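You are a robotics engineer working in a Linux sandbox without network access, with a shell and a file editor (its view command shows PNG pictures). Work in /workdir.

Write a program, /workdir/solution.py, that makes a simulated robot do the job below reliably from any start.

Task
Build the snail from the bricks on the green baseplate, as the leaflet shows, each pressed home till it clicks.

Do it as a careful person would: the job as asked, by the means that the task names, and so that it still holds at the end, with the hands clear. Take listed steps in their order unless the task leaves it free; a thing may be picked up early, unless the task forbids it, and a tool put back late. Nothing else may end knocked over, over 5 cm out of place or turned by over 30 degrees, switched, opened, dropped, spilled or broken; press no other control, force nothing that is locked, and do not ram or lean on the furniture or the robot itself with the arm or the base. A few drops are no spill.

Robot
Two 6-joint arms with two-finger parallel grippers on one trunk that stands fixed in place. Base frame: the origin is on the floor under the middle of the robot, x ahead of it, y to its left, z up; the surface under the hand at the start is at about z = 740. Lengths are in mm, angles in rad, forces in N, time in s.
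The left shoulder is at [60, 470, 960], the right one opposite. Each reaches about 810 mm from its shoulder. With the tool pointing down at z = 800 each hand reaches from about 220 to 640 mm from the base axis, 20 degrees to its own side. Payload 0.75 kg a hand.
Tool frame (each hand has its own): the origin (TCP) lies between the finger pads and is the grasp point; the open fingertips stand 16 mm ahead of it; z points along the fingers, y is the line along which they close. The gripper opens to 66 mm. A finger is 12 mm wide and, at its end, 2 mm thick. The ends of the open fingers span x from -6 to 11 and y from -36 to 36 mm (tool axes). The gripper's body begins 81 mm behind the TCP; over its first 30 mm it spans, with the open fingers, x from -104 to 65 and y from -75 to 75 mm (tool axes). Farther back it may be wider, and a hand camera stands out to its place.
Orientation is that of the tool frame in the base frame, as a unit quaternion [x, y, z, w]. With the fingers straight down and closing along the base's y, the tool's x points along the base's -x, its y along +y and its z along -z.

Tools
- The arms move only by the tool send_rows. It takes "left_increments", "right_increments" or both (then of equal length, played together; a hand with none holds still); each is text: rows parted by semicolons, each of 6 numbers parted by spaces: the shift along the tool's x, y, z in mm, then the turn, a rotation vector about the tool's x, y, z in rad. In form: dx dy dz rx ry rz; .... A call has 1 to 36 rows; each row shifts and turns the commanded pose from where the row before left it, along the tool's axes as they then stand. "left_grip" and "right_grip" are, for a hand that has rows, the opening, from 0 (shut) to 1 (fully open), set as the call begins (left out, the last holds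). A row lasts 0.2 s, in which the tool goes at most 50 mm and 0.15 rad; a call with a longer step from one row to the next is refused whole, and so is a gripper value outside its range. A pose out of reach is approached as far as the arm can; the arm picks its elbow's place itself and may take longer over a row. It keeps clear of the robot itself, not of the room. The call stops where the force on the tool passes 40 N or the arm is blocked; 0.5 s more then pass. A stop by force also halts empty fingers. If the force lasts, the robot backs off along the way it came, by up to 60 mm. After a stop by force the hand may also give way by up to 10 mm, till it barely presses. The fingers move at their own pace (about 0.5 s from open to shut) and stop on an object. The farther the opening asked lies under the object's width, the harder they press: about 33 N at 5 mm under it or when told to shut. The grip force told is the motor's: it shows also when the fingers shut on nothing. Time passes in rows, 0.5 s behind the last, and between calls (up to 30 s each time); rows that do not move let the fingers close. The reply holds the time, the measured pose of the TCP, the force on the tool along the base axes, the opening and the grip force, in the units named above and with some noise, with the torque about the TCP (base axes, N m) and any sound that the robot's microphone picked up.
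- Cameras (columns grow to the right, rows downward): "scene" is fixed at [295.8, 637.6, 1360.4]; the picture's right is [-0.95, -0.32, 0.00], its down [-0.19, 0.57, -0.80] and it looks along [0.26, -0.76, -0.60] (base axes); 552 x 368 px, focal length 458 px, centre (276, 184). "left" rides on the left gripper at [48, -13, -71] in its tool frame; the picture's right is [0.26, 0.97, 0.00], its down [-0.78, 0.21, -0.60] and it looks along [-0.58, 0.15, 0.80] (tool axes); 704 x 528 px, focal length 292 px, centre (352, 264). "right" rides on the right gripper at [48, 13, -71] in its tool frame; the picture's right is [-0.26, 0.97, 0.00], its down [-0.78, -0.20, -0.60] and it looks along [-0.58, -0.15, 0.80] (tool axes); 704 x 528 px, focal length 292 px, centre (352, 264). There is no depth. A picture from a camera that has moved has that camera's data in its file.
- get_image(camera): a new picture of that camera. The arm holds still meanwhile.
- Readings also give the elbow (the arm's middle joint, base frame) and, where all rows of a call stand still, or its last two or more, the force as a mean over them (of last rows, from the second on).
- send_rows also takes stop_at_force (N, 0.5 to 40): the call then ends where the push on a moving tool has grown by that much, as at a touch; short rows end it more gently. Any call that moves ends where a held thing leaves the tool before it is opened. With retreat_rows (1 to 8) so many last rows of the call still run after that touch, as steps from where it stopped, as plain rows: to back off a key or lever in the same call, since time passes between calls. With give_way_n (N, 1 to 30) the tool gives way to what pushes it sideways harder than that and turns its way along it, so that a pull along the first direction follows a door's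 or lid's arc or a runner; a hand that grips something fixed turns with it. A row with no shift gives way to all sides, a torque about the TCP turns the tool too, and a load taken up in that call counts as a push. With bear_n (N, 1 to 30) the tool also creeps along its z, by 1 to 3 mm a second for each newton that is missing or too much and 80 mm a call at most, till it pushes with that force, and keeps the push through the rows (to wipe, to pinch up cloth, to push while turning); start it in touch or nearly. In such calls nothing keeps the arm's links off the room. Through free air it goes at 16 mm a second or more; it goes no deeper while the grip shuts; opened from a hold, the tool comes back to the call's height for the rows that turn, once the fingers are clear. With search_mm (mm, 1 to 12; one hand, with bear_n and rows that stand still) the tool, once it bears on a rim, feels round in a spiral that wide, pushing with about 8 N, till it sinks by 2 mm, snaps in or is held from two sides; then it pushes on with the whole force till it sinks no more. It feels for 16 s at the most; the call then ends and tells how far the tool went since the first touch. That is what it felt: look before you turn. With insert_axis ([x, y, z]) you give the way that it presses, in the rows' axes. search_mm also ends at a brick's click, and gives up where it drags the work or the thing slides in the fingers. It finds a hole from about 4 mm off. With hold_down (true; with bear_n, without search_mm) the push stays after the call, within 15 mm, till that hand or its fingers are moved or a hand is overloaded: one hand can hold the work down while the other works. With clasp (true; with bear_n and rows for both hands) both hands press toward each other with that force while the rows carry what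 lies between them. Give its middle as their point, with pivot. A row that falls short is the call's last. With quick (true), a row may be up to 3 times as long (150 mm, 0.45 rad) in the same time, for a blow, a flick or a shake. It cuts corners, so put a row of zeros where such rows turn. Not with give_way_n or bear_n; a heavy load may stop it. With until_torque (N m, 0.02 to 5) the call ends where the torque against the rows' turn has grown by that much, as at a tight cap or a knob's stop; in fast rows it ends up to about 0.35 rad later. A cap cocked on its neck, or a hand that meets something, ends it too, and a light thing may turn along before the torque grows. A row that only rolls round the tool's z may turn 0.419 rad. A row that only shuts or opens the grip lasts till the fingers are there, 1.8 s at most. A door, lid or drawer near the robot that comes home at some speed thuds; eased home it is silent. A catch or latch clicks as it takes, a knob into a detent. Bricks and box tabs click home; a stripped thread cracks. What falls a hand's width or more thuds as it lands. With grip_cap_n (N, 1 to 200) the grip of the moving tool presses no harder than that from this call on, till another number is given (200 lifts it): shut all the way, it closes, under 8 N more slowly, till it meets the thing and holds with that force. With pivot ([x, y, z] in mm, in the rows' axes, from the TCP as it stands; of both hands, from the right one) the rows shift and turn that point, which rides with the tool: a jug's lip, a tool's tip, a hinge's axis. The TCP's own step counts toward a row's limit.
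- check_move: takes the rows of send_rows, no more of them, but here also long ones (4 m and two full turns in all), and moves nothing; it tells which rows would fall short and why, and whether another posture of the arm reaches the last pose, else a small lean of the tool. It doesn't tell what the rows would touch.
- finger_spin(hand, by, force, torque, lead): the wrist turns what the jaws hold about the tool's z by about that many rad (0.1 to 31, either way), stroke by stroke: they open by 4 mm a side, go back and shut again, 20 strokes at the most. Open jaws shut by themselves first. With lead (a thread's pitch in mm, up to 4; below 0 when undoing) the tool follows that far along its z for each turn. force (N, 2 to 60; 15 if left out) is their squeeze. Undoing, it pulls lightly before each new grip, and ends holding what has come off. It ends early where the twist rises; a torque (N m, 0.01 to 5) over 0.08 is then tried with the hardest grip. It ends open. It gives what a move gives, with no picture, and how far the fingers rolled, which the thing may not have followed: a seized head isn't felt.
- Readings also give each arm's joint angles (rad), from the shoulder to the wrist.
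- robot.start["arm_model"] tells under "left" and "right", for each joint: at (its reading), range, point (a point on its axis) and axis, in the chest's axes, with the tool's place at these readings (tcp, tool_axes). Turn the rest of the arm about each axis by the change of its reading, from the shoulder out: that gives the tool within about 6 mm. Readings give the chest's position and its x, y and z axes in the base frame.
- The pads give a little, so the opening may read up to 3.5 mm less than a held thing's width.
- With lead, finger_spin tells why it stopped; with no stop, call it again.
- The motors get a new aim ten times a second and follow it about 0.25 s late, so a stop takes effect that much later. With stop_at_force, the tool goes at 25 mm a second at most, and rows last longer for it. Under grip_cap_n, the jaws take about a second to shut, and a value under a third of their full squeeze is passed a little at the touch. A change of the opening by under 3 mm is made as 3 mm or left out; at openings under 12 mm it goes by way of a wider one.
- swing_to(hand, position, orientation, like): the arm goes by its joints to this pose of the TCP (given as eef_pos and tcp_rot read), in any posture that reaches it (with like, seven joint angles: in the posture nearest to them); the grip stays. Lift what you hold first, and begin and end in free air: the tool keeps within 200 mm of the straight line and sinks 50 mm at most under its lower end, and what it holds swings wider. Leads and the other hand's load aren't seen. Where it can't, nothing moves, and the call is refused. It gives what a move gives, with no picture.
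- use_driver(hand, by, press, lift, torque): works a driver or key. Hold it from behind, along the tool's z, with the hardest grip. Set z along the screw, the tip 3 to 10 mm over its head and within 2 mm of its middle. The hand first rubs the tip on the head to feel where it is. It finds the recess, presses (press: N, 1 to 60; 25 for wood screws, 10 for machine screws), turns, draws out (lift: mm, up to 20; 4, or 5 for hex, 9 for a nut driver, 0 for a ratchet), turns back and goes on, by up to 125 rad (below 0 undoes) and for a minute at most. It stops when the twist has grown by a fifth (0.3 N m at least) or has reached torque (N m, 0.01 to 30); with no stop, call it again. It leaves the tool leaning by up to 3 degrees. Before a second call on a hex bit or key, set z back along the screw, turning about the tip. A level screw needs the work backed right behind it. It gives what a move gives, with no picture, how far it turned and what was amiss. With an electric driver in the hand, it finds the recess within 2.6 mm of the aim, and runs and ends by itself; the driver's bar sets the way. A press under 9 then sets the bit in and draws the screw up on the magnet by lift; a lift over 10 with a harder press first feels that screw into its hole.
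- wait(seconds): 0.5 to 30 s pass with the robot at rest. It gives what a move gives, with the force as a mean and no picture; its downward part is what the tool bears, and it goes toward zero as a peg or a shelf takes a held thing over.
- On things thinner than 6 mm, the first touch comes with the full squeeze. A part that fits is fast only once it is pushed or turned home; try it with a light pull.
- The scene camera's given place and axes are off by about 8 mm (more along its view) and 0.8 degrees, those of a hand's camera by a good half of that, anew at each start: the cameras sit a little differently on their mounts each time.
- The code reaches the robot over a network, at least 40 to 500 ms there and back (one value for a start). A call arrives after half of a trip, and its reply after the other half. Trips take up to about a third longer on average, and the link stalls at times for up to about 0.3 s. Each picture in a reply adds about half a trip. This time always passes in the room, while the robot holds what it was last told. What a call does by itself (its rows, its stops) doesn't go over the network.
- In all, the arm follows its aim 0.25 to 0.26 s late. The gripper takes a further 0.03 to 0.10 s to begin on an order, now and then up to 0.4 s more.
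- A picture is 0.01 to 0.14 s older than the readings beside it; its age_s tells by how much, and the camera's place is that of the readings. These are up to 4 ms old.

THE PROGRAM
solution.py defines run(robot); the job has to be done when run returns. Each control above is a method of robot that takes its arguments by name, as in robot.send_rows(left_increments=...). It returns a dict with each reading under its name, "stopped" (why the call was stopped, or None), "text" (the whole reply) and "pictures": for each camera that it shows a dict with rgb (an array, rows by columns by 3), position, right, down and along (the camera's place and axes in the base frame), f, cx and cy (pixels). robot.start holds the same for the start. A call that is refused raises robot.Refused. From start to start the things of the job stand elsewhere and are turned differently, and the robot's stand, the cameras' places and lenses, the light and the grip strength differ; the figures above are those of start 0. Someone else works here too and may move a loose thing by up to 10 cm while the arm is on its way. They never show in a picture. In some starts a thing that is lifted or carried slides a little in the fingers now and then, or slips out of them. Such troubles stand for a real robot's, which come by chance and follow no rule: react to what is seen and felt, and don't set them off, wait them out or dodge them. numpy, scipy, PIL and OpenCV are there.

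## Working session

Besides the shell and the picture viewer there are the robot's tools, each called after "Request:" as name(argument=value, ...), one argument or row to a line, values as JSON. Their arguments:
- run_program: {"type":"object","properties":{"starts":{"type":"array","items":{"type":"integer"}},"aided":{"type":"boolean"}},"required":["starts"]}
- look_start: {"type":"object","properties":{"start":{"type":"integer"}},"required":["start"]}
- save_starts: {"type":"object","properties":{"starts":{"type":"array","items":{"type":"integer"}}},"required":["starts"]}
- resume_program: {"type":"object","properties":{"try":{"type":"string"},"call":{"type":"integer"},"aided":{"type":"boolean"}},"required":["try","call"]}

Start 0 reads:
time_s: 0.0
left_eef_pos: [279.8, 76.6, 1068.2]
left_tcp_rot: [0.0, 1.0, 0.006, -0.003]
left_wrist_force: [-0.5, -0.1, 0.4]
left_torque: [-0.06, 0.01, 0.02]
left_gripper_width: 66.0
left_grasp_force: 0.1
left_joint angles: [1.061, 0.342, 0.0, 1.077, 0.0, 1.735, 1.059]
left_elbow: [136.1, 332.8, 1223.2]
right_eef_pos: [349.4, -229.4, 1015.7]
right_tcp_rot: [0.0, 1.0, -0.003, -0.004]
right_wrist_force: [0.0, -0.7, -0.3]
right_torque: [-0.01, 0.02, 0.02]
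right_gripper_width: 66.0
right_grasp_force: 0.1
right_joint angles: [0.693, 0.072, 0.0, 1.632, 0.0, 1.449, 0.691]
right_elbow: [121.9, -418.0, 1255.1]
chest position: [-0.0, -0.0, 960.0]
chest axes: [[1.0, 0.0, 0.0], [0.0, 1.0, 0.0], [0.0, 0.0, 1.0]]
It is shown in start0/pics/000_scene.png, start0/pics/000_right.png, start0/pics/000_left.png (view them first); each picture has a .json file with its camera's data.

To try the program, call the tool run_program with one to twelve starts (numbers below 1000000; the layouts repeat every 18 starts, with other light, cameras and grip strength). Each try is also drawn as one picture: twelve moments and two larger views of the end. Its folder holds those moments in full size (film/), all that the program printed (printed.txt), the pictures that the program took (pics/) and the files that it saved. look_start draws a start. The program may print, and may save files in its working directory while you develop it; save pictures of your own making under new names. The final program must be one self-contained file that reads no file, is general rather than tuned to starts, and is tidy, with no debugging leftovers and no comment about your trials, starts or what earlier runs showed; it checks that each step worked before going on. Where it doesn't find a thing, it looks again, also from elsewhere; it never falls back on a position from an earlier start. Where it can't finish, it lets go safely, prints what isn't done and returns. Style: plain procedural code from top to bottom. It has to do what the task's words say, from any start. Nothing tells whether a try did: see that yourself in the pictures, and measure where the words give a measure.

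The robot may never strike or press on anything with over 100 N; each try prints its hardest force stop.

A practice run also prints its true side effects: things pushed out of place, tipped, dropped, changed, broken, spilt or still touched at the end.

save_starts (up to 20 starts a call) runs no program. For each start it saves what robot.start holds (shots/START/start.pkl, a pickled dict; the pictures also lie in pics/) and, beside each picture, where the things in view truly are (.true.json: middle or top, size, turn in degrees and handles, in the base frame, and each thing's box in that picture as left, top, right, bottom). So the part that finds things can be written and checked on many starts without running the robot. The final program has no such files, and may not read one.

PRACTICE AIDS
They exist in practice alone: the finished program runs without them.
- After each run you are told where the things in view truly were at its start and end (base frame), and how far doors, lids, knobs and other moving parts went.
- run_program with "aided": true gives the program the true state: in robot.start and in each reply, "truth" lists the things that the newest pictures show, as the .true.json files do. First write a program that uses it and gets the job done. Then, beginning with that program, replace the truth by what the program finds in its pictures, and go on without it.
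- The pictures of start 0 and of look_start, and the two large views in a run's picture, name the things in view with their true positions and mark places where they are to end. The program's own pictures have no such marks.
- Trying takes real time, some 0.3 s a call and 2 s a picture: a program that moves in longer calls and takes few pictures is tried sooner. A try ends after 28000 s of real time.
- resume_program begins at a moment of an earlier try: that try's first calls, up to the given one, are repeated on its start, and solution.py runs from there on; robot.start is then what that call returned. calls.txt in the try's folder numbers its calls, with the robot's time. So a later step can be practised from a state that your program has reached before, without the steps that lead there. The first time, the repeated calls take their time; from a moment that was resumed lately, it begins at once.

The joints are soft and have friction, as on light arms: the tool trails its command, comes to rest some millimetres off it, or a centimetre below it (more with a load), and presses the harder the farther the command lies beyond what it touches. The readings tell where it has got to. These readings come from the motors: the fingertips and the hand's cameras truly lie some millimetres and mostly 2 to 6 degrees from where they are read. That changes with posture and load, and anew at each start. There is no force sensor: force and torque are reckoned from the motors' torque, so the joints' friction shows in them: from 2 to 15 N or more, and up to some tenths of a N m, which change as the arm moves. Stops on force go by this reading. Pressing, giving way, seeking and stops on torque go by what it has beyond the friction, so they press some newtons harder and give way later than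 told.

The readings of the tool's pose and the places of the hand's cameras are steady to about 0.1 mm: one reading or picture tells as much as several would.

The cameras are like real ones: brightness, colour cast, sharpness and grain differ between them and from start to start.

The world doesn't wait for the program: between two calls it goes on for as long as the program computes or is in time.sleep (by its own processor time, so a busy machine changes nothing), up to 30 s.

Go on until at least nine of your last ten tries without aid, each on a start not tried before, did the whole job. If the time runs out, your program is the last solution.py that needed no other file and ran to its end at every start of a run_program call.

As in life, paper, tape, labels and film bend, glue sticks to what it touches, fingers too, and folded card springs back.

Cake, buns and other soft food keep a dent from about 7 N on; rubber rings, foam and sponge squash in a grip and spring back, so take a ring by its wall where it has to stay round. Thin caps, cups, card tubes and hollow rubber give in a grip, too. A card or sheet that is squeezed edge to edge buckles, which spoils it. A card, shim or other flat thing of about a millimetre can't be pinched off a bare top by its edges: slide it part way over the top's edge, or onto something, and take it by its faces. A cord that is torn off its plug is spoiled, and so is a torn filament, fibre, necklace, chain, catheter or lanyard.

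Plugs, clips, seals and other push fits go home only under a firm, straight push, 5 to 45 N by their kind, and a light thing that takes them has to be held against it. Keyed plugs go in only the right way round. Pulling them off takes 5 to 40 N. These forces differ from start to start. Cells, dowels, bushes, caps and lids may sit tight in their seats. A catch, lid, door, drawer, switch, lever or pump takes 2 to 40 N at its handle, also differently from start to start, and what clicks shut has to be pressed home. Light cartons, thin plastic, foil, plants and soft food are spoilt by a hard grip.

```bash
cd /workdir; ls -laR . | head -50; cat start0/pics/*.json; nproc; free -g; python3 -c "import cv2, scipy, numpy; print(cv2.__version__, scipy.__version__, numpy.__version__)"; python3 --version
```

```text
.:
total 16
drwxr-xr-x  4 agent agent 4096 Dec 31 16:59 .
drwxr-xr-x 22 root  root  4096 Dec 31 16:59 ..
drwxr-xr-x  2 agent agent 4096 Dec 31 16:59 pics
drwxr-xr-x  3 agent agent 4096 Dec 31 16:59 start0

./pics:
total 8
drwxr-xr-x 2 agent agent 4096 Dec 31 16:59 .
drwxr-xr-x 4 agent agent 4096 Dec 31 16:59 ..

./start0:
total 12
drwxr-xr-x 3 agent agent 4096 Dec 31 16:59 .
drwxr-xr-x 4 agent agent 4096 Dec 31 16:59 ..
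drwxr-xr-x 2 agent agent 4096 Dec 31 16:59 pics

./start0/pics:
total 1336
drwxr-xr-x 2 agent agent   4096 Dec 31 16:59 .
drwxr-xr-x 3 agent agent   4096 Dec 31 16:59 ..
-rw-r--r-- 1 agent agent    192 Jan  1  1970 000_left.json
-rw-r--r-- 1 agent agent 466983 Jan  1  1970 000_left.png
-rw-r--r-- 1 agent agent    198 Jan  1  1970 000_right.json
-rw-r--r-- 1 agent agent 523362 Jan  1  1970 000_right.png
-rw-r--r-- 1 agent agent    195 Jan  1  1970 000_scene.json
-rw-r--r-- 1 agent agent 348387 Jan  1  1970 000_scene.png
{"position": [232.3, 62.6, 1139.3], "right": [-0.2562, 0.9666, 0.013], "down": [0.7792, 0.1985, 0.5945], "along": [0.572, 0.1625, -0.804], "f": 292.3, "cx": 352.0, "cy": 264.0, "age_s": 0.047}{"position": [301.2, -217.0, 1086.9], "right": [0.254, 0.9672, -0.0072], "down": [0.7805, -0.2006, 0.5921], "along": [0.5712, -0.1561, -0.8058], "f": 292.3, "cx": 352.0, "cy": 264.0, "age_s": 0.048}{"position": [295.8, 637.6, 1360.4], "right": [-0.947, -0.3212, 0.0], "down": [-0.1936, 0.5707, -0.798], "along": [0.2563, -0.7557, -0.6026], "f": 457.6, "cx": 276.0, "cy": 184.0, "age_s": 0.016}2
               total        used        free      shared  buff/cache   available
Mem:               3           0           3           0           0           3
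Swap:              0           0           0
4.12.0 1.16.1 2.3.5
Python 3.13.15
```

View /workdir/start0/pics/000_scene.png

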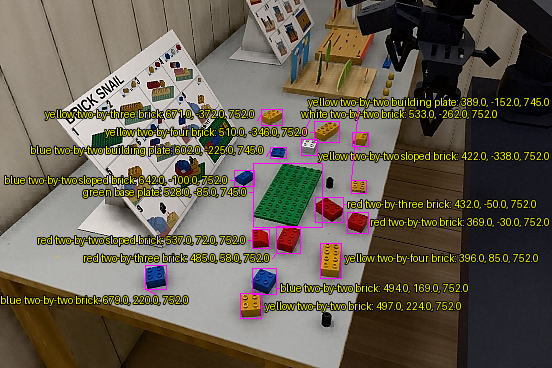

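View /workdir/start0/pics/000_right.png

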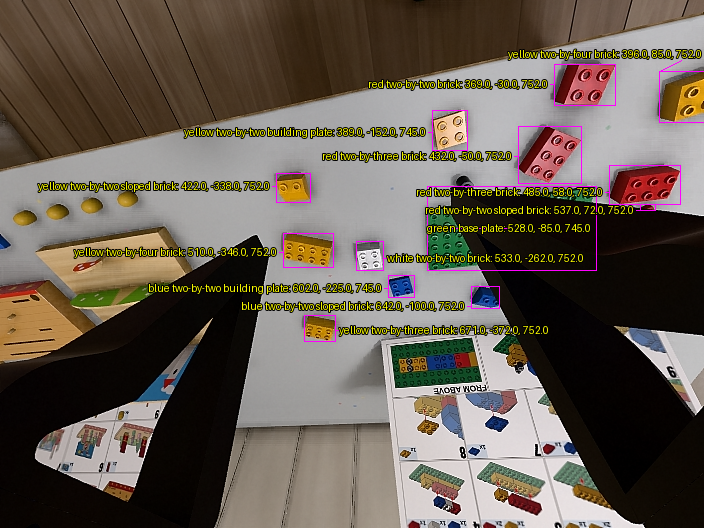

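View /workdir/start0/pics/000_left.png

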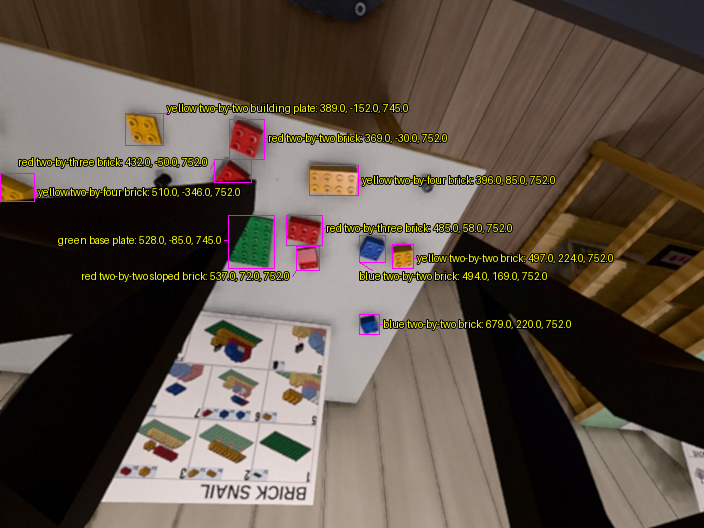

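Request:
save_starts(
  starts=[0,1,2,3,4,5,6,7,8,9,10,11,12,13,14,15,16,17],
)

```text
shots/0: start.pkl, pics/000_scene.true.json, pics/000_right.true.json, pics/000_left.true.json
shots/1: start.pkl, pics/000_scene.true.json, pics/000_right.true.json, pics/000_left.true.json
shots/2: start.pkl, pics/000_scene.true.json, pics/000_right.true.json, pics/000_left.true.json
shots/3: start.pkl, pics/000_scene.true.json, pics/000_right.true.json, pics/000_left.true.json
shots/4: start.pkl, pics/000_scene.true.json, pics/000_right.true.json, pics/000_left.true.json
shots/5: start.pkl, pics/000_scene.true.json, pics/000_right.true.json, pics/000_left.true.json
shots/6: start.pkl, pics/000_scene.true.json, pics/000_right.true.json, pics/000_left.true.json
shots/7: start.pkl, pics/000_scene.true.json, pics/000_right.true.json, pics/000_left.true.json
shots/8: start.pkl, pics/000_scene.true.json, pics/000_right.true.json, pics/000_left.true.json
shots/9: start.pkl, pics/000_scene.true.json, pics/000_right.true.json, pics/000_left.true.json
shots/10: start.pkl, pics/000_scene.true.json, pics/000_right.true.json, pics/000_left.true.json
shots/11: start.pkl, pics/000_scene.true.json, pics/000_right.true.json, pics/000_left.true.json
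shots/12: start.pkl, pics/000_scene.true.json, pics/000_right.true.json, pics/000_left.true.json
shots/13: start.pkl, pics/000_scene.true.json, pics/000_right.true.json, pics/000_left.true.json
shots/14: start.pkl, pics/000_scene.true.json, pics/000_right.true.json, pics/000_left.true.json
shots/15: start.pkl, pics/000_scene.true.json, pics/000_right.true.json, pics/000_left.true.json
shots/16: start.pkl, pics/000_scene.true.json, pics/000_right.true.json, pics/000_left.true.json
shots/17: start.pkl, pics/000_scene.true.json, pics/000_right.true.json, pics/000_left.true.json
```

Request:
look_start(
  start=1,
)

```text
time_s: 0.0
left_eef_pos: [338.5, 103.7, 997.6]
left_tcp_rot: [0.0, 1.0, 0.005, -0.003]
left_wrist_force: [-0.6, -0.1, 0.1]
left_torque: [-0.02, -0.04, -0.02]
left_gripper_width: 66.1
left_grasp_force: 0.1
left_joint angles: [0.92, 0.368, 0.0, 1.272, 0.0, 1.513, 0.92]
left_elbow: [159.0, 340.0, 1218.0]
right_eef_pos: [406.9, -229.3, 997.3]
right_tcp_rot: [-0.001, 1.0, -0.004, -0.004]
right_wrist_force: [-0.2, -0.6, 0.4]
right_torque: [0.03, -0.01, 0.01]
right_gripper_width: 66.1
right_grasp_force: 0.1
right_joint angles: [0.607, 0.234, 0.0, 1.475, 0.0, 1.445, 0.604]
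right_elbow: [164.9, -397.1, 1238.0]
chest position: [-0.1, 0.2, 960.0]
chest axes: [[1.0, 0.0, 0.0], [0.0, 1.0, 0.0], [0.0, 0.0, 1.0]]
pictures: runs/002_start1/pics/000_scene.png, runs/002_start1/pics/000_right.png, runs/002_start1/pics/000_left.png
```

```bash
cd /workdir; ls; ls shots/0 shots/0/pics runs/*; cat shots/0/pics/000_scene.true.json; python3 -c "
import pickle
d=pickle.load(open('shots/0/start.pkl','rb'))
for k,v in d.items():
    if k=='pictures':
        for c,p in v.items(): print(c,{a:(b if a!='rgb' else b.shape) for a,b in p.items()})
    else: print(k,v)
"
```

```text
pics
runs
shots
start0
runs/002_start1:
pics

shots/0:
pics
start.pkl

shots/0/pics:
000_left.json
000_left.png
000_left.true.json
000_right.json
000_right.png
000_right.true.json
000_scene.json
000_scene.png
000_scene.true.json
{"time_s": 0.0, "things": [{"name": "green base plate", "centre": [528.0, -85.0, 745.0], "size": [192.0, 96.0, 11.0], "yaw": 89.0, "tilt": 0, "foot_top_z": [740.0, 751.0], "box": [253, 163, 322, 227]}, {"name": "yellow two-by-two sloped brick", "centre": [422.0, -338.0, 752.0], "size": [32.0, 32.0, 23.0], "yaw": -4.0, "tilt": 0, "foot_top_z": [740.0, 763.0], "box": [352, 132, 368, 146]}, {"name": "yellow two-by-four brick", "centre": [396.0, 85.0, 752.0], "size": [64.0, 32.0, 23.0], "yaw": -80.0, "tilt": 0, "foot_top_z": [740.0, 763.0], "box": [320, 243, 341, 278]}, {"name": "yellow two-by-four brick", "centre": [510.0, -346.0, 752.0], "size": [64.0, 32.0, 23.0], "yaw": 68.0, "tilt": 0, "foot_top_z": [740.0, 763.0], "box": [314, 121, 339, 142]}, {"name": "red two-by-three brick", "centre": [485.0, 58.0, 752.0], "size": [48.0, 32.0, 23.0], "yaw": 89.0, "tilt": 0, "foot_top_z": [740.0, 763.0], "box": [276, 226, 300, 253]}, {"name": "red two-by-three brick", "centre":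 [432.0, -50.0, 752.0], "size": [48.0, 32.0, 23.0], "yaw": 151.0, "tilt": 0, "foot_top_z": [740.0, 763.0], "box": [315, 197, 343, 222]}, {"name": "yellow two-by-two brick", "centre": [497.0, 224.0, 752.0], "size": [32.0, 32.0, 23.0], "yaw": 24.0, "tilt": 0, "foot_top_z": [740.0, 763.0], "box": [240, 293, 261, 318]}, {"name": "red two-by-two brick", "centre": [369.0, -30.0, 752.0], "size": [32.0, 32.0, 23.0], "yaw": 168.0, "tilt": 0, "foot_top_z": [740.0, 763.0], "box": [347, 212, 368, 233]}, {"name": "white two-by-two brick", "centre": [533.0, -262.0, 752.0], "size": [32.0, 32.0, 23.0], "yaw": 180.0, "tilt": 0, "foot_top_z": [740.0, 763.0], "box": [301, 139, 317, 155]}, {"name": "blue two-by-two brick", "centre": [494.0, 169.0, 752.0], "size": [32.0, 32.0, 23.0], "yaw": -98.0, "tilt": 0, "foot_top_z": [740.0, 763.0], "box": [252, 268, 276, 294]}, {"name": "yellow two-by-three brick", "centre": [671.0, -372.0, 752.0], "size": [48.0, 32.0, 23.0], "yaw": 66.0, "tilt": 0, "foot_top_z": [740.0, 763.0], "box": [261, 109, 282, 125]}, {"name": "red two-by-two sloped brick", "centre": [537.0, 72.0, 752.0], "size": [32.0, 32.0, 23.0], "yaw": -157.0, "tilt": 0, "foot_top_z": [740.0, 763.0], "box": [252, 229, 269, 248]}, {"name": "blue two-by-two brick", "centre": [679.0, 220.0, 752.0], "size": [32.0, 32.0, 23.0], "yaw": -57.0, "tilt": 0, "foot_top_z": [740.0, 763.0], "box": [145, 265, 166, 289]}, {"name": "blue two-by-two sloped brick", "centre": [642.0, -100.0, 752.0], "size": [32.0, 32.0, 23.0], "yaw": -23.0, "tilt": 0, "foot_top_z": [740.0, 763.0], "box": [234, 170, 254, 186]}, {"name": "blue two-by-two building plate", "centre": [602.0, -225.0, 745.0], "size": [32.0, 32.0, 11.0], "yaw": 7.0, "tilt": 0, "foot_top_z": [740.0, 751.0], "box": [270, 147, 286, 158]}, {"name": "yellow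 two-by-two building plate", "centre": [389.0, -152.0, 745.0], "size": [32.0, 32.0, 11.0], "yaw": -83.0, "tilt": 0, "foot_top_z": [740.0, 751.0], "box": [351, 180, 366, 193]}]}stopped None
text time_s: 0.0
left_eef_pos: [279.8, 76.6, 1068.2]
left_tcp_rot: [0.0, 1.0, 0.006, -0.003]
left_wrist_force: [-0.5, -0.1, 0.4]
left_torque: [-0.06, 0.01, 0.02]
left_gripper_width: 66.0
left_grasp_force: 0.1
left_joint angles: [1.061, 0.342, 0.0, 1.077, 0.0, 1.735, 1.059]
left_elbow: [136.1, 332.8, 1223.2]
right_eef_pos: [349.4, -229.4, 1015.7]
right_tcp_rot: [0.0, 1.0, -0.003, -0.004]
right_wrist_force: [0.0, -0.7, -0.3]
right_torque: [-0.01, 0.02, 0.02]
right_gripper_width: 66.0
right_grasp_force: 0.1
right_joint angles: [0.693, 0.072, 0.0, 1.632, 0.0, 1.449, 0.691]
right_elbow: [121.9, -418.0, 1255.1]
chest position: [-0.0, -0.0, 960.0]
chest axes: [[1.0, 0.0, 0.0], [0.0, 1.0, 0.0], [0.0, 0.0, 1.0]]
time_s 0.0
left_eef_pos [279.8, 76.6, 1068.2]
left_tcp_rot [0.0, 1.0, 0.006, -0.003]
left_wrist_force [-0.5, -0.1, 0.4]
left_torque [-0.06, 0.01, 0.02]
left_gripper_width 66.0
left_grasp_force 0.1
left_joint angles [1.061, 0.342, 0.0, 1.077, 0.0, 1.735, 1.059]
left_elbow [136.1, 332.8, 1223.2]
right_eef_pos [349.4, -229.4, 1015.7]
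right_tcp_rot [0.0, 1.0, -0.003, -0.004]
right_wrist_force [0.0, -0.7, -0.3]
right_torque [-0.01, 0.02, 0.02]
right_gripper_width 66.0
right_grasp_force 0.1
right_joint angles [0.693, 0.072, 0.0, 1.632, 0.0, 1.449, 0.691]
right_elbow [121.9, -418.0, 1255.1]
chest position [-0.0, -0.0, 960.0]
chest axes [[1.0, 0.0, 0.0], [0.0, 1.0, 0.0], [0.0, 0.0, 1.0]]
scene {'position': array([ 295.8,  637.6, 1360.4]), 'right': array([-0.947 , -0.3212,  0.    ]), 'down': array([-0.1936,  0.5707, -0.798 ]), 'along': array([ 0.2563, -0.7557, -0.6026]), 'f': 457.6, 'cx': 276.0, 'cy': 184.0, 'age_s': 0.016, 'rgb': (368, 552, 3)}
right {'position': array([ 301.2, -217. , 1086.9]), 'right': array([ 0.254 ,  0.9672, -0.0072]), 'down': array([ 0.7805, -0.2006,  0.5921]), 'along': array([ 0.5712, -0.1561, -0.8058]), 'f': 292.3, 'cx': 352.0, 'cy': 264.0, 'age_s': 0.048, 'rgb': (528, 704, 3)}
left {'position': array([ 232.3,   62.6, 1139.3]), 'right': array([-0.2562,  0.9666,  0.013 ]), 'down': array([0.7792, 0.1985, 0.5945]), 'along': array([ 0.572 ,  0.1625, -0.804 ]), 'f': 292.3, 'cx': 352.0, 'cy': 264.0, 'age_s': 0.047, 'rgb': (528, 704, 3)}
arm_model {'left': {'at': [1.06116, 0.34174, 0.0, 1.07757, 0.0, 1.73556, 1.05976], 'range': [[-3.05433, 3.05433], [-1.81514, 1.22173], [0.0, 0.0], [0.03491, 3.10669], [-3.05433, 3.05433], [-1.8326, 2.19911], [-3.05433, 3.05433]], 'point': [[60.0, 470.0, -48.0], [60.0, 470.0, 0.0], [60.0, 470.0, 0.0], [136.4, 333.3, 262.7], [232.8, 160.7, 292.9], [281.1, 74.4, 308.0], [280.4, 75.6, 203.3]], 'axis': [[0.0, 0.0, -1.0], [0.873, 0.4878, 0.0], [0.0, 0.0, 0.0], [0.873, 0.4878, 0.0], [-0.4822, 0.8629, -0.151], [0.873, 0.4878, 0.0], [0.0064, -0.0115, 0.9999]], 'slides': [False, False, False, False, False, False, False], 'tcp': [279.9, 76.7, 108.3], 'tool_axes': [[-1.0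, 0.0006, 0.0056], [0.0007, 0.9999, 0.0115], [-0.0056, 0.0115, -0.9999]]}, 'right': {'at': [0.69307, 0.07173, 0.0, 1.63101, 0.00052, 1.4488, 0.69132], 'range': [[-3.05433, 3.05433], [-1.81514, 1.22173], [0.0, 0.0], [0.03491, 3.10669], [-3.05433, 3.05433], [-1.8326, 2.19911], [-3.05433, 3.05433]], 'point': [[60.0, -470.0, -48.1], [60.0, -470.0, 0.0], [60.0, -470.0, 0.0], [122.2, -418.3, 295.0], [274.8, -291.6, 268.6], [351.0, -228.3, 255.4], [350.2, -228.9, 150.7]], 'axis': [[0.0, 0.0, 1.0], [-0.6389, 0.7693, 0.0], [0.0, 0.0, 0.0], [-0.6389, 0.7693, 0.0], [0.7626, 0.6333, -0.1317], [-0.6389, 0.7693, 0.0005], [-0.0081, -0.0061, -0.9999]], 'slides': [False, False, False, False, False, False, False], 'tcp': [349.5, -229.5, 55.7], 'tool_axes': [[-1.0, -0.0008, 0.0073], [-0.0009, 1.0, -0.0061], [-0.0073, -0.0061, -1.0]]}}
```

View /workdir/runs/002_start1/pics/000_scene.png

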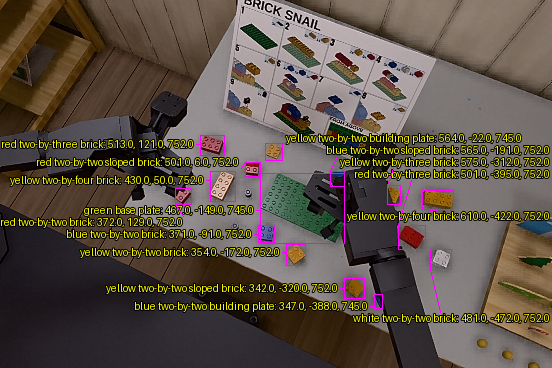

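```bash
cd /workdir; mkdir -p v; cat > mont.py <<'E'
import cv2, numpy as np, sys
def mont(files, cols, out, scale=1.0):
    ims=[cv2.imread(f) for f in files]
    h=max(i.shape[0] for i in ims); w=max(i.shape[1] for i in ims)
    rows=(len(ims)+cols-1)//cols
    M=np.zeros((rows*h,cols*w,3),np.uint8)
    for k,i in enumerate(ims):
        M[k//cols*h:k//cols*h+i.shape[0],k%cols*w:k%cols*w+i.shape[1]]=i
    if scale!=1: M=cv2.resize(M,None,fx=scale,fy=scale,interpolation=cv2.INTER_AREA if scale<1 else cv2.INTER_CUBIC)
    cv2.imwrite(out,M)
if __name__=='__main__':
    mont(sys.argv[4:],int(sys.argv[1]),sys.argv[3],float(sys.argv[2]))
E
python3 mont.py 3 1 v/sc_a.png shots/{0..8}/pics/000_scene.png
python3 mont.py 3 1 v/sc_b.png shots/{9..17}/pics/000_scene.png
python3 - <<'E'
import json,pickle,collections
for s in range(18):
    T={}
    for c in ['scene','left','right']:
        for t in json.load(open(f'shots/{s}/pics/000_{c}.true.json'))['things']:
            T[(t['name'],tuple(t['centre']))]=t
    d=pickle.load(open(f'shots/{s}/start.pkl','rb'))
    P=[t for t in T.values() if 'base plate' in t['name']]
    print(s,len(T),[(p['centre'],p['yaw'],p['size']) for p in P], d['left_eef_pos'],d['right_eef_pos'],d['chest position'],d['pictures']['scene']['position'],d['pictures']['left']['f'],d['pictures']['right']['f'])
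    xs=[t['centre'][0] for t in T.values()]; ys=[t['centre'][1] for t in T.values()]
    print('   ',min(xs),max(xs),min(ys),max(ys),sorted(collections.Counter(t['name'].replace('two-by-two','22').replace('two-by-three','23').replace('two-by-four','24').replace(' brick','') for t in T.values()).items()))
E
```

```text
0 16 [([528.0, -85.0, 745.0], 89.0, [192.0, 96.0, 11.0])] [279.8, 76.6, 1068.2] [349.4, -229.4, 1015.7] [-0.0, -0.0, 960.0] [ 295.8  637.6 1360.4] 292.3 292.3
    369.0 679.0 -372.0 224.0 [('blue 22', 2), ('blue 22 building plate', 1), ('blue 22 sloped', 1), ('green base plate', 1), ('red 22', 1), ('red 22 sloped', 1), ('red 23', 2), ('white 22', 1), ('yellow 22', 1), ('yellow 22 building plate', 1), ('yellow 22 sloped', 1), ('yellow 23', 1), ('yellow 24', 2)]
1 16 [([467.0, -149.0, 745.0], 89.0, [192.0, 96.0, 11.0])] [338.5, 103.7, 997.6] [406.9, -229.3, 997.3] [-0.1, 0.2, 960.0] [ 197.7 -202.4 1752.9] 292.3 292.3
    342.0 610.0 -472.0 197.0 [('blue 22', 2), ('blue 22 building plate', 1), ('blue 22 sloped', 1), ('green base plate', 1), ('red 22', 1), ('red 22 sloped', 1), ('red 23', 2), ('white 22', 1), ('yellow 22', 1), ('yellow 22 building plate', 1), ('yellow 22 sloped', 1), ('yellow 23', 1), ('yellow 24', 2)]
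2 16 [([515.0, -185.0, 745.0], 83.0, [192.0, 96.0, 11.0])] [349.0, 59.4, 1006.7] [361.2, -210.6, 994.7] [0.0, 0.0, 960.0] [ 157.9 -846.9 1370.2] 292.3 292.3
    388.0 652.0 -489.0 160.0 [('blue 22', 2), ('blue 22 building plate', 1), ('blue 22 sloped', 1), ('green base plate', 1), ('red 22', 1), ('red 22 sloped', 1), ('red 23', 2), ('white 22', 1), ('yellow 22', 1), ('yellow 22 building plate', 1), ('yellow 22 sloped', 1), ('yellow 23', 1), ('yellow 24', 2)]
3 16 [([485.0, -11.0, 745.0], 171.0, [192.0, 96.0, 11.0])] [369.4, 197.1, 1031.9] [389.3, -152.2, 972.2] [-0.0, -0.0, 959.9] [-115.7  453.7 1379.1] 292.3 292.3
    292.0 627.0 -398.0 236.0 [('blue 22', 2), ('blue 22 building plate', 1), ('blue 22 sloped', 1), ('green base plate', 1), ('red 22', 1), ('red 22 sloped', 1), ('red 23', 2), ('white 22', 1), ('yellow 22', 1), ('yellow 22 building plate', 1), ('yellow 22 sloped', 1), ('yellow 23', 1), ('yellow 24', 2)]
4 16 [([424.0, -53.0, 745.0], -85.0, [192.0, 96.0, 11.0])] [330.3, 128.1, 1051.7] [376.0, -182.5, 993.1] [-0.1, 0.1, 959.9] [ 140.4 -800.3 1421.5] 292.3 292.3
    285.0 531.0 -461.0 178.0 [('blue 22', 2), ('blue 22 building plate', 1), ('blue 22 sloped', 1), ('green base plate', 1), ('red 22', 1), ('red 22 sloped', 1), ('red 23', 2), ('white 22', 1), ('yellow 22', 1), ('yellow 22 building plate', 1), ('yellow 22 sloped', 1), ('yellow 23', 1), ('yellow 24', 2)]
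5 16 [([517.0, -57.0, 745.0], 33.0, [192.0, 96.0, 11.0])] [360.0, 212.6, 971.1] [342.7, -88.2, 1004.9] [-0.0, 0.0, 960.0] [  90.6 -716.3 1352.8] 292.3 292.3
    277.0 552.0 -414.0 213.0 [('blue 22', 2), ('blue 22 building plate', 1), ('blue 22 sloped', 1), ('green base plate', 1), ('red 22', 1), ('red 22 sloped', 1), ('red 23', 2), ('white 22', 1), ('yellow 22', 1), ('yellow 22 building plate', 1), ('yellow 22 sloped', 1), ('yellow 23', 1), ('yellow 24', 2)]
6 16 [([482.0, -71.0, 745.0], 91.0, [192.0, 96.0, 11.0])] [369.5, 195.9, 977.6] [273.3, -96.2, 1063.3] [0.1, 0.1, 959.9] [ 233.1 -773.5 1355.8] 292.3 292.3
    340.0 625.0 -402.0 219.0 [('blue 22', 2), ('blue 22 building plate', 1), ('blue 22 sloped', 1), ('green base plate', 1), ('red 22', 1), ('red 22 sloped', 1), ('red 23', 2), ('white 22', 1), ('yellow 22', 1), ('yellow 22 building plate', 1), ('yellow 22 sloped', 1), ('yellow 23', 1), ('yellow 24', 2)]
7 16 [([517.0, -205.0, 745.0], -109.0, [192.0, 96.0, 11.0])] [335.2, 114.4, 1045.6] [370.0, -193.9, 1008.8] [0.1, -0.0, 959.9] [   2.2 -774.  1425. ] 292.3 292.3
    318.0 611.0 -507.0 191.0 [('blue 22', 2), ('blue 22 building plate', 1), ('blue 22 sloped', 1), ('green base plate', 1), ('red 22', 1), ('red 22 sloped', 1), ('red 23', 2), ('white 22', 1), ('yellow 22', 1), ('yellow 22 building plate', 1), ('yellow 22 sloped', 1), ('yellow 23', 1), ('yellow 24', 2)]
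8 16 [([530.0, -49.0, 745.0], 175.0, [192.0, 96.0, 11.0])] [334.5, 117.7, 1022.2] [413.5, -250.6, 1002.4] [0.1, 0.0, 959.8] [ -25.2  256.8 1574.2] 292.3 292.3
    282.0 574.0 -462.0 198.0 [('blue 22', 2), ('blue 22 building plate', 1), ('blue 22 sloped', 1), ('green base plate', 1), ('red 22', 1), ('red 22 sloped', 1), ('red 23', 2), ('white 22', 1), ('yellow 22', 1), ('yellow 22 building plate', 1), ('yellow 22 sloped', 1), ('yellow 23', 1), ('yellow 24', 2)]
9 16 [([547.0, -5.0, 745.0], 174.0, [192.0, 96.0, 11.0])] [342.1, 93.1, 987.7] [356.2, -219.0, 1000.1] [-0.1, -0.0, 960.1] [  -52.8 -1032.   1676.3] 292.3 292.3
    336.0 617.0 -487.0 159.0 [('blue 22', 2), ('blue 22 building plate', 1), ('blue 22 sloped', 1), ('green base plate', 1), ('red 22', 1), ('red 22 sloped', 1), ('red 23', 2), ('white 22', 1), ('yellow 22', 1), ('yellow 22 building plate', 1), ('yellow 22 sloped', 1), ('yellow 23', 1), ('yellow 24', 2)]
10 16 [([379.0, -121.0, 745.0], 12.0, [192.0, 96.0, 11.0])] [392.5, 144.5, 975.2] [371.4, -193.1, 1025.2] [0.0, -0.1, 960.0] [ 244.   411.1 1638.5] 292.3 292.3
    269.0 536.0 -483.0 187.0 [('black round', 1), ('blue 22', 2), ('blue 22 sloped', 1), ('green base plate', 1), ('red 22', 1), ('red 22 sloped', 1), ('red 23', 2), ('white 22', 1), ('yellow 22', 1), ('yellow 22 building plate', 1), ('yellow 22 sloped', 1), ('yellow 23', 1), ('yellow 24', 2)]
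11 16 [([440.0, -35.0, 745.0], 92.0, [192.0, 96.0, 11.0])] [407.2, 265.4, 1034.5] [329.3, -129.6, 1038.7] [0.1, 0.0, 960.1] [ -77.2  397.8 1489.5] 292.3 292.3
    295.0 578.0 -397.0 251.0 [('blue 22', 2), ('blue 22 building plate', 1), ('blue 22 sloped', 1), ('green base plate', 1), ('red 22', 1), ('red 22 sloped', 1), ('red 23', 2), ('white 22', 1), ('yellow 22', 1), ('yellow 22 building plate', 1), ('yellow 22 sloped', 1), ('yellow 23', 1), ('yellow 24', 2)]
12 16 [([482.0, 29.0, 745.0], 91.0, [192.0, 96.0, 11.0])] [363.1, 208.0, 1039.3] [340.9, -92.7, 992.5] [0.0, 0.1, 959.9] [  95.3 -110.2 2115.1] 292.3 292.3
    339.0 603.0 -310.0 355.0 [('blue 22', 2), ('blue 22 building plate', 1), ('blue 22 sloped', 1), ('green base plate', 1), ('red 22', 1), ('red 22 sloped', 1), ('red 23', 2), ('white 22', 1), ('yellow 22', 1), ('yellow 22 building plate', 1), ('yellow 22 sloped', 1), ('yellow 23', 1), ('yellow 24', 2)]
13 16 [([447.0, -61.0, 745.0], 83.0, [192.0, 96.0, 11.0])] [322.6, 145.7, 1055.1] [397.5, -247.2, 1013.2] [-0.1, -0.0, 960.0] [1.4210e+02 1.2000e+00 1.6962e+03] 292.3 292.3
    322.0 619.0 -354.0 214.0 [('blue 22', 2), ('blue 22 building plate', 1), ('blue 22 sloped', 1), ('green base plate', 1), ('red 22', 1), ('red 22 sloped', 1), ('red 23', 2), ('white 22', 1), ('yellow 22', 1), ('yellow 22 building plate', 1), ('yellow 22 sloped', 1), ('yellow 23', 1), ('yellow 24', 2)]
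14 16 [([432.0, -71.0, 745.0], 91.0, [192.0, 96.0, 11.0])] [367.5, 199.1, 1043.5] [330.3, -127.8, 1046.3] [-0.1, 0.1, 960.1] [  28.1 -793.2 1381.2] 292.3 292.3
    289.0 529.0 -468.0 210.0 [('blue 22', 2), ('blue 22 building plate', 1), ('blue 22 sloped', 1), ('green base plate', 1), ('red 22', 1), ('red 22 sloped', 1), ('red 23', 2), ('white 22', 1), ('yellow 22', 1), ('yellow 22 building plate', 1), ('yellow 22 sloped', 1), ('yellow 23', 1), ('yellow 24', 2)]
15 16 [([436.0, -83.0, 745.0], 90.0, [192.0, 96.0, 11.0])] [383.5, 167.3, 984.4] [309.2, -172.3, 1070.2] [0.1, 0.1, 960.1] [  22.6 -716.9 1353.6] 292.3 292.3
    288.0 554.0 -400.0 209.0 [('blue 22', 2), ('blue 22 building plate', 1), ('blue 22 sloped', 1), ('green base plate', 1), ('red 22', 1), ('red 22 sloped', 1), ('red 23', 2), ('white 22', 1), ('yellow 22', 1), ('yellow 22 building plate', 1), ('yellow 22 sloped', 1), ('yellow 23', 1), ('yellow 24', 2)]
16 16 [([432.0, -71.0, 745.0], 91.0, [192.0, 96.0, 11.0])] [331.5, 124.2, 1004.2] [356.4, -219.3, 1040.7] [-0.2, 0.1, 959.9] [  19.9 -724.2 1313.8] 292.3 292.3
    292.0 539.0 -417.0 244.0 [('blue 22', 2), ('blue 22 building plate', 1), ('blue 22 sloped', 1), ('green base plate', 1), ('red 22', 1), ('red 22 sloped', 1), ('red 23', 2), ('white 22', 1), ('yellow 22', 1), ('yellow 22 building plate', 1), ('yellow 22 sloped', 1), ('yellow 23', 1), ('yellow 24', 2)]
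17 16 [([463.0, -24.0, 745.0], 57.0, [192.0, 96.0, 11.0])] [263.6, 122.7, 1073.2] [326.1, -138.2, 1035.3] [0.1, -0.1, 960.0] [ 189.6 -778.1 1407.2] 292.3 292.3
    278.0 551.0 -410.0 283.0 [('blue 22', 2), ('blue 22 building plate', 1), ('blue 22 sloped', 1), ('green base plate', 1), ('red 22', 1), ('red 22 sloped', 1), ('red 23', 2), ('white 22', 1), ('yellow 22', 1), ('yellow 22 building plate', 1), ('yellow 22 sloped', 1), ('yellow 23', 1), ('yellow 24', 2)]
```

View /workdir/v/sc_a.png

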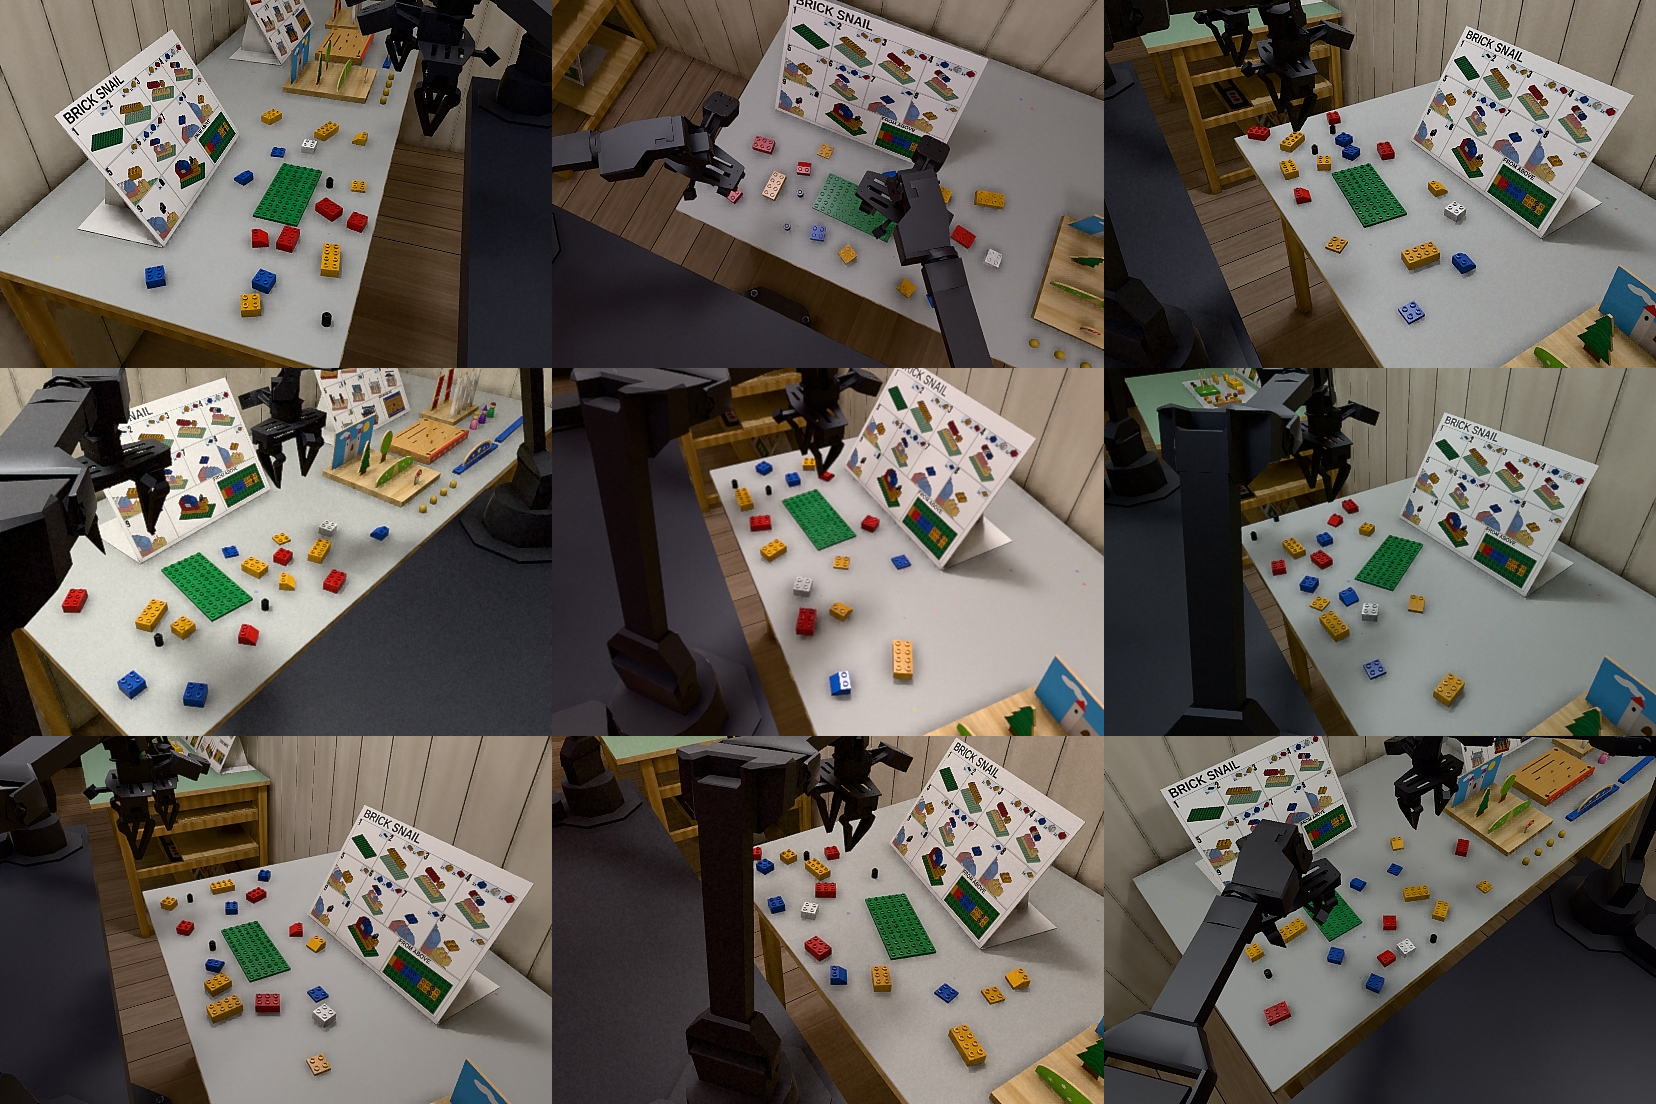

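View /workdir/v/sc_b.png

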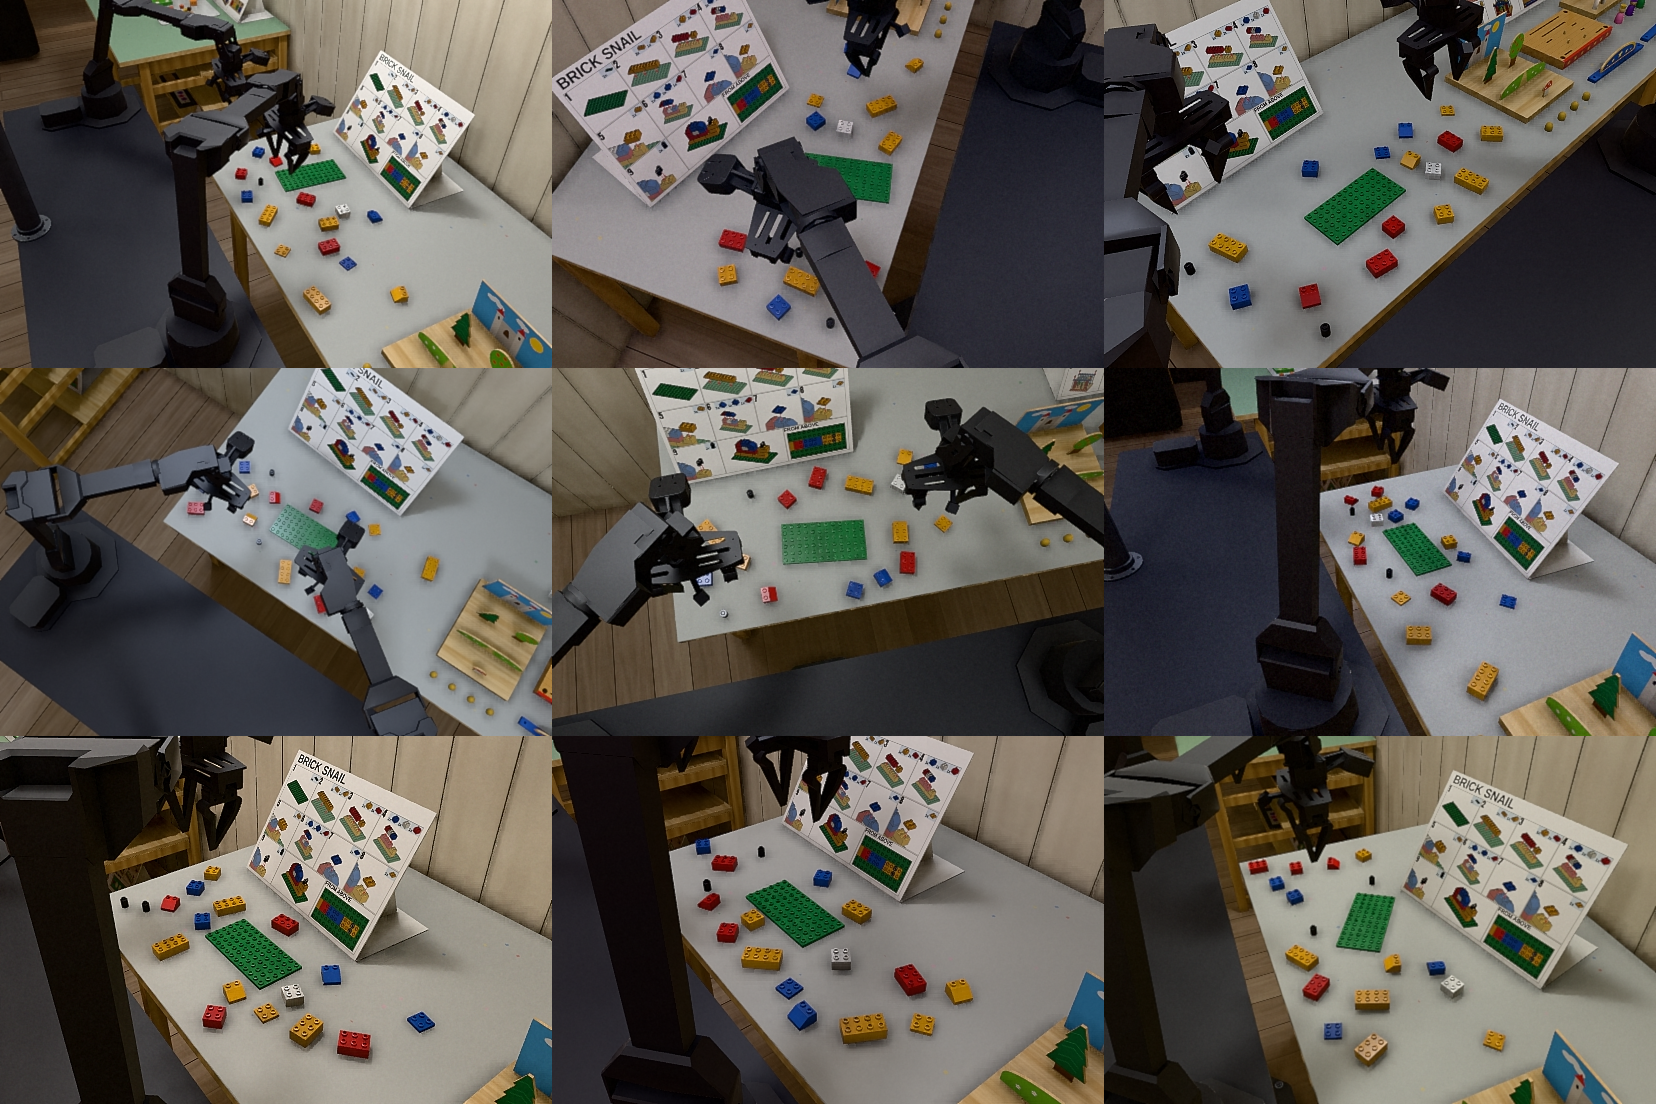

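```bash
cd /workdir; python3 - <<'E'
import pickle, numpy as np
d=pickle.load(open('shots/0/start.pkl','rb'))
def ray(p,u,v): return p['position'], p['along']+p['right']*(u-p['cx'])/p['f']+p['down']*(v-p['cy'])/p['f']
def hit(p,u,v,z):
    o,r=ray(p,u,v); return o+r*(z-o[2])/r[2]
s=d['pictures']['scene']; l=d['pictures']['left']; r=d['pictures']['right']
print(hit(s,165,247,740),hit(s,240,135,740), hit(l,333,322,740), hit(r,380,338,740))
def tri(a,b):
    A=np.array([a[1],-b[1]]).T; t=np.linalg.lstsq(A,b[0]-a[0],rcond=None)[0]; return a[0]+a[1]*t[0], b[0]+b[1]*t[1]
print(tri(ray(s,55,108),ray(l,313,507)))
E
```

```text
[695.80149324 115.81498406 740.        ] [ 717.51680861 -311.97469349  740.        ] [664.37886283 143.43711312 740.        ] [ 720.23629287 -277.35424125  740.        ]
(array([ 825.51537044,  143.71883845, 1026.53470866]), array([815.74025714, 154.98195384, 994.36404416]))
```

```bash
cd /workdir; cat > solution.py <<'E'
import numpy as np, pickle, cv2
from scipy.spatial.transform import Rotation as Rot

def pose(r, h):
    return np.array(r[h+'_eef_pos'], float), Rot.from_quat(r[h+'_tcp_rot']).as_matrix()

def rows_to(p0, R0, p1, R1, step=30, turn=0.12):
    rv = Rot.from_matrix(R0.T @ R1).as_rotvec()
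    n = max(1, int(np.ceil(max(np.linalg.norm(p1-p0)/step, np.linalg.norm(rv)/turn))))
    out = []
    R = R0
    for i in range(n):
        d = R.T @ (p1-p0)/n
        out.append(list(d)+list(rv/n))
        R = R @ Rot.from_rotvec(rv/n).as_matrix()
    return out
def txt(rows): return '; '.join(' '.join('%.4f' % v for v in r) for r in rows)
DOWN = np.diag([-1., 1, -1])
def run(robot):
    r = robot.start
    print([a for a in dir(robot) if not a.startswith('_')])
    for h, ys in (('right', [-230, -130, -30]), ('left', [70, -20])):
        p, R = pose(r, h)
        home = p.copy()
        R1 = Rot.from_euler('y', -30, degrees=True).as_matrix() @ DOWN
        if h == 'right':
            r = robot.send_rows(left_increments=txt(rows_to(*pose(r,'left'), np.array([280,250,1050.]), DOWN)))
        else:
            r = robot.send_rows(right_increments=txt(rows_to(*pose(r,'right'), np.array([350,-330,1020.]), DOWN)))
        for y in ys:
            for (x, z) in ((680, 960), (650, 880), (620, 810)):
                p, R = pose(r, h)
                tgt = np.array([x, y, z], float)
                r = robot.send_rows(**{h+'_increments': txt(rows_to(p, R, tgt, R1) + [[0]*6]*2)})
                p, R = pose(r, h)
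                print(h, tgt, p-tgt, np.degrees(Rot.from_matrix(R@R1.T).as_rotvec()), r['stopped'], list(r['pictures']), r['time_s'])
                r2 = robot.get_image(camera=h)
        print(r['text'])
        print(r2['text'], r2.keys())
        p, R = pose(r, h)
        r = robot.send_rows(**{h+'_increments': txt(rows_to(p, R, home, DOWN))})
E
```

```text
(no output)
```

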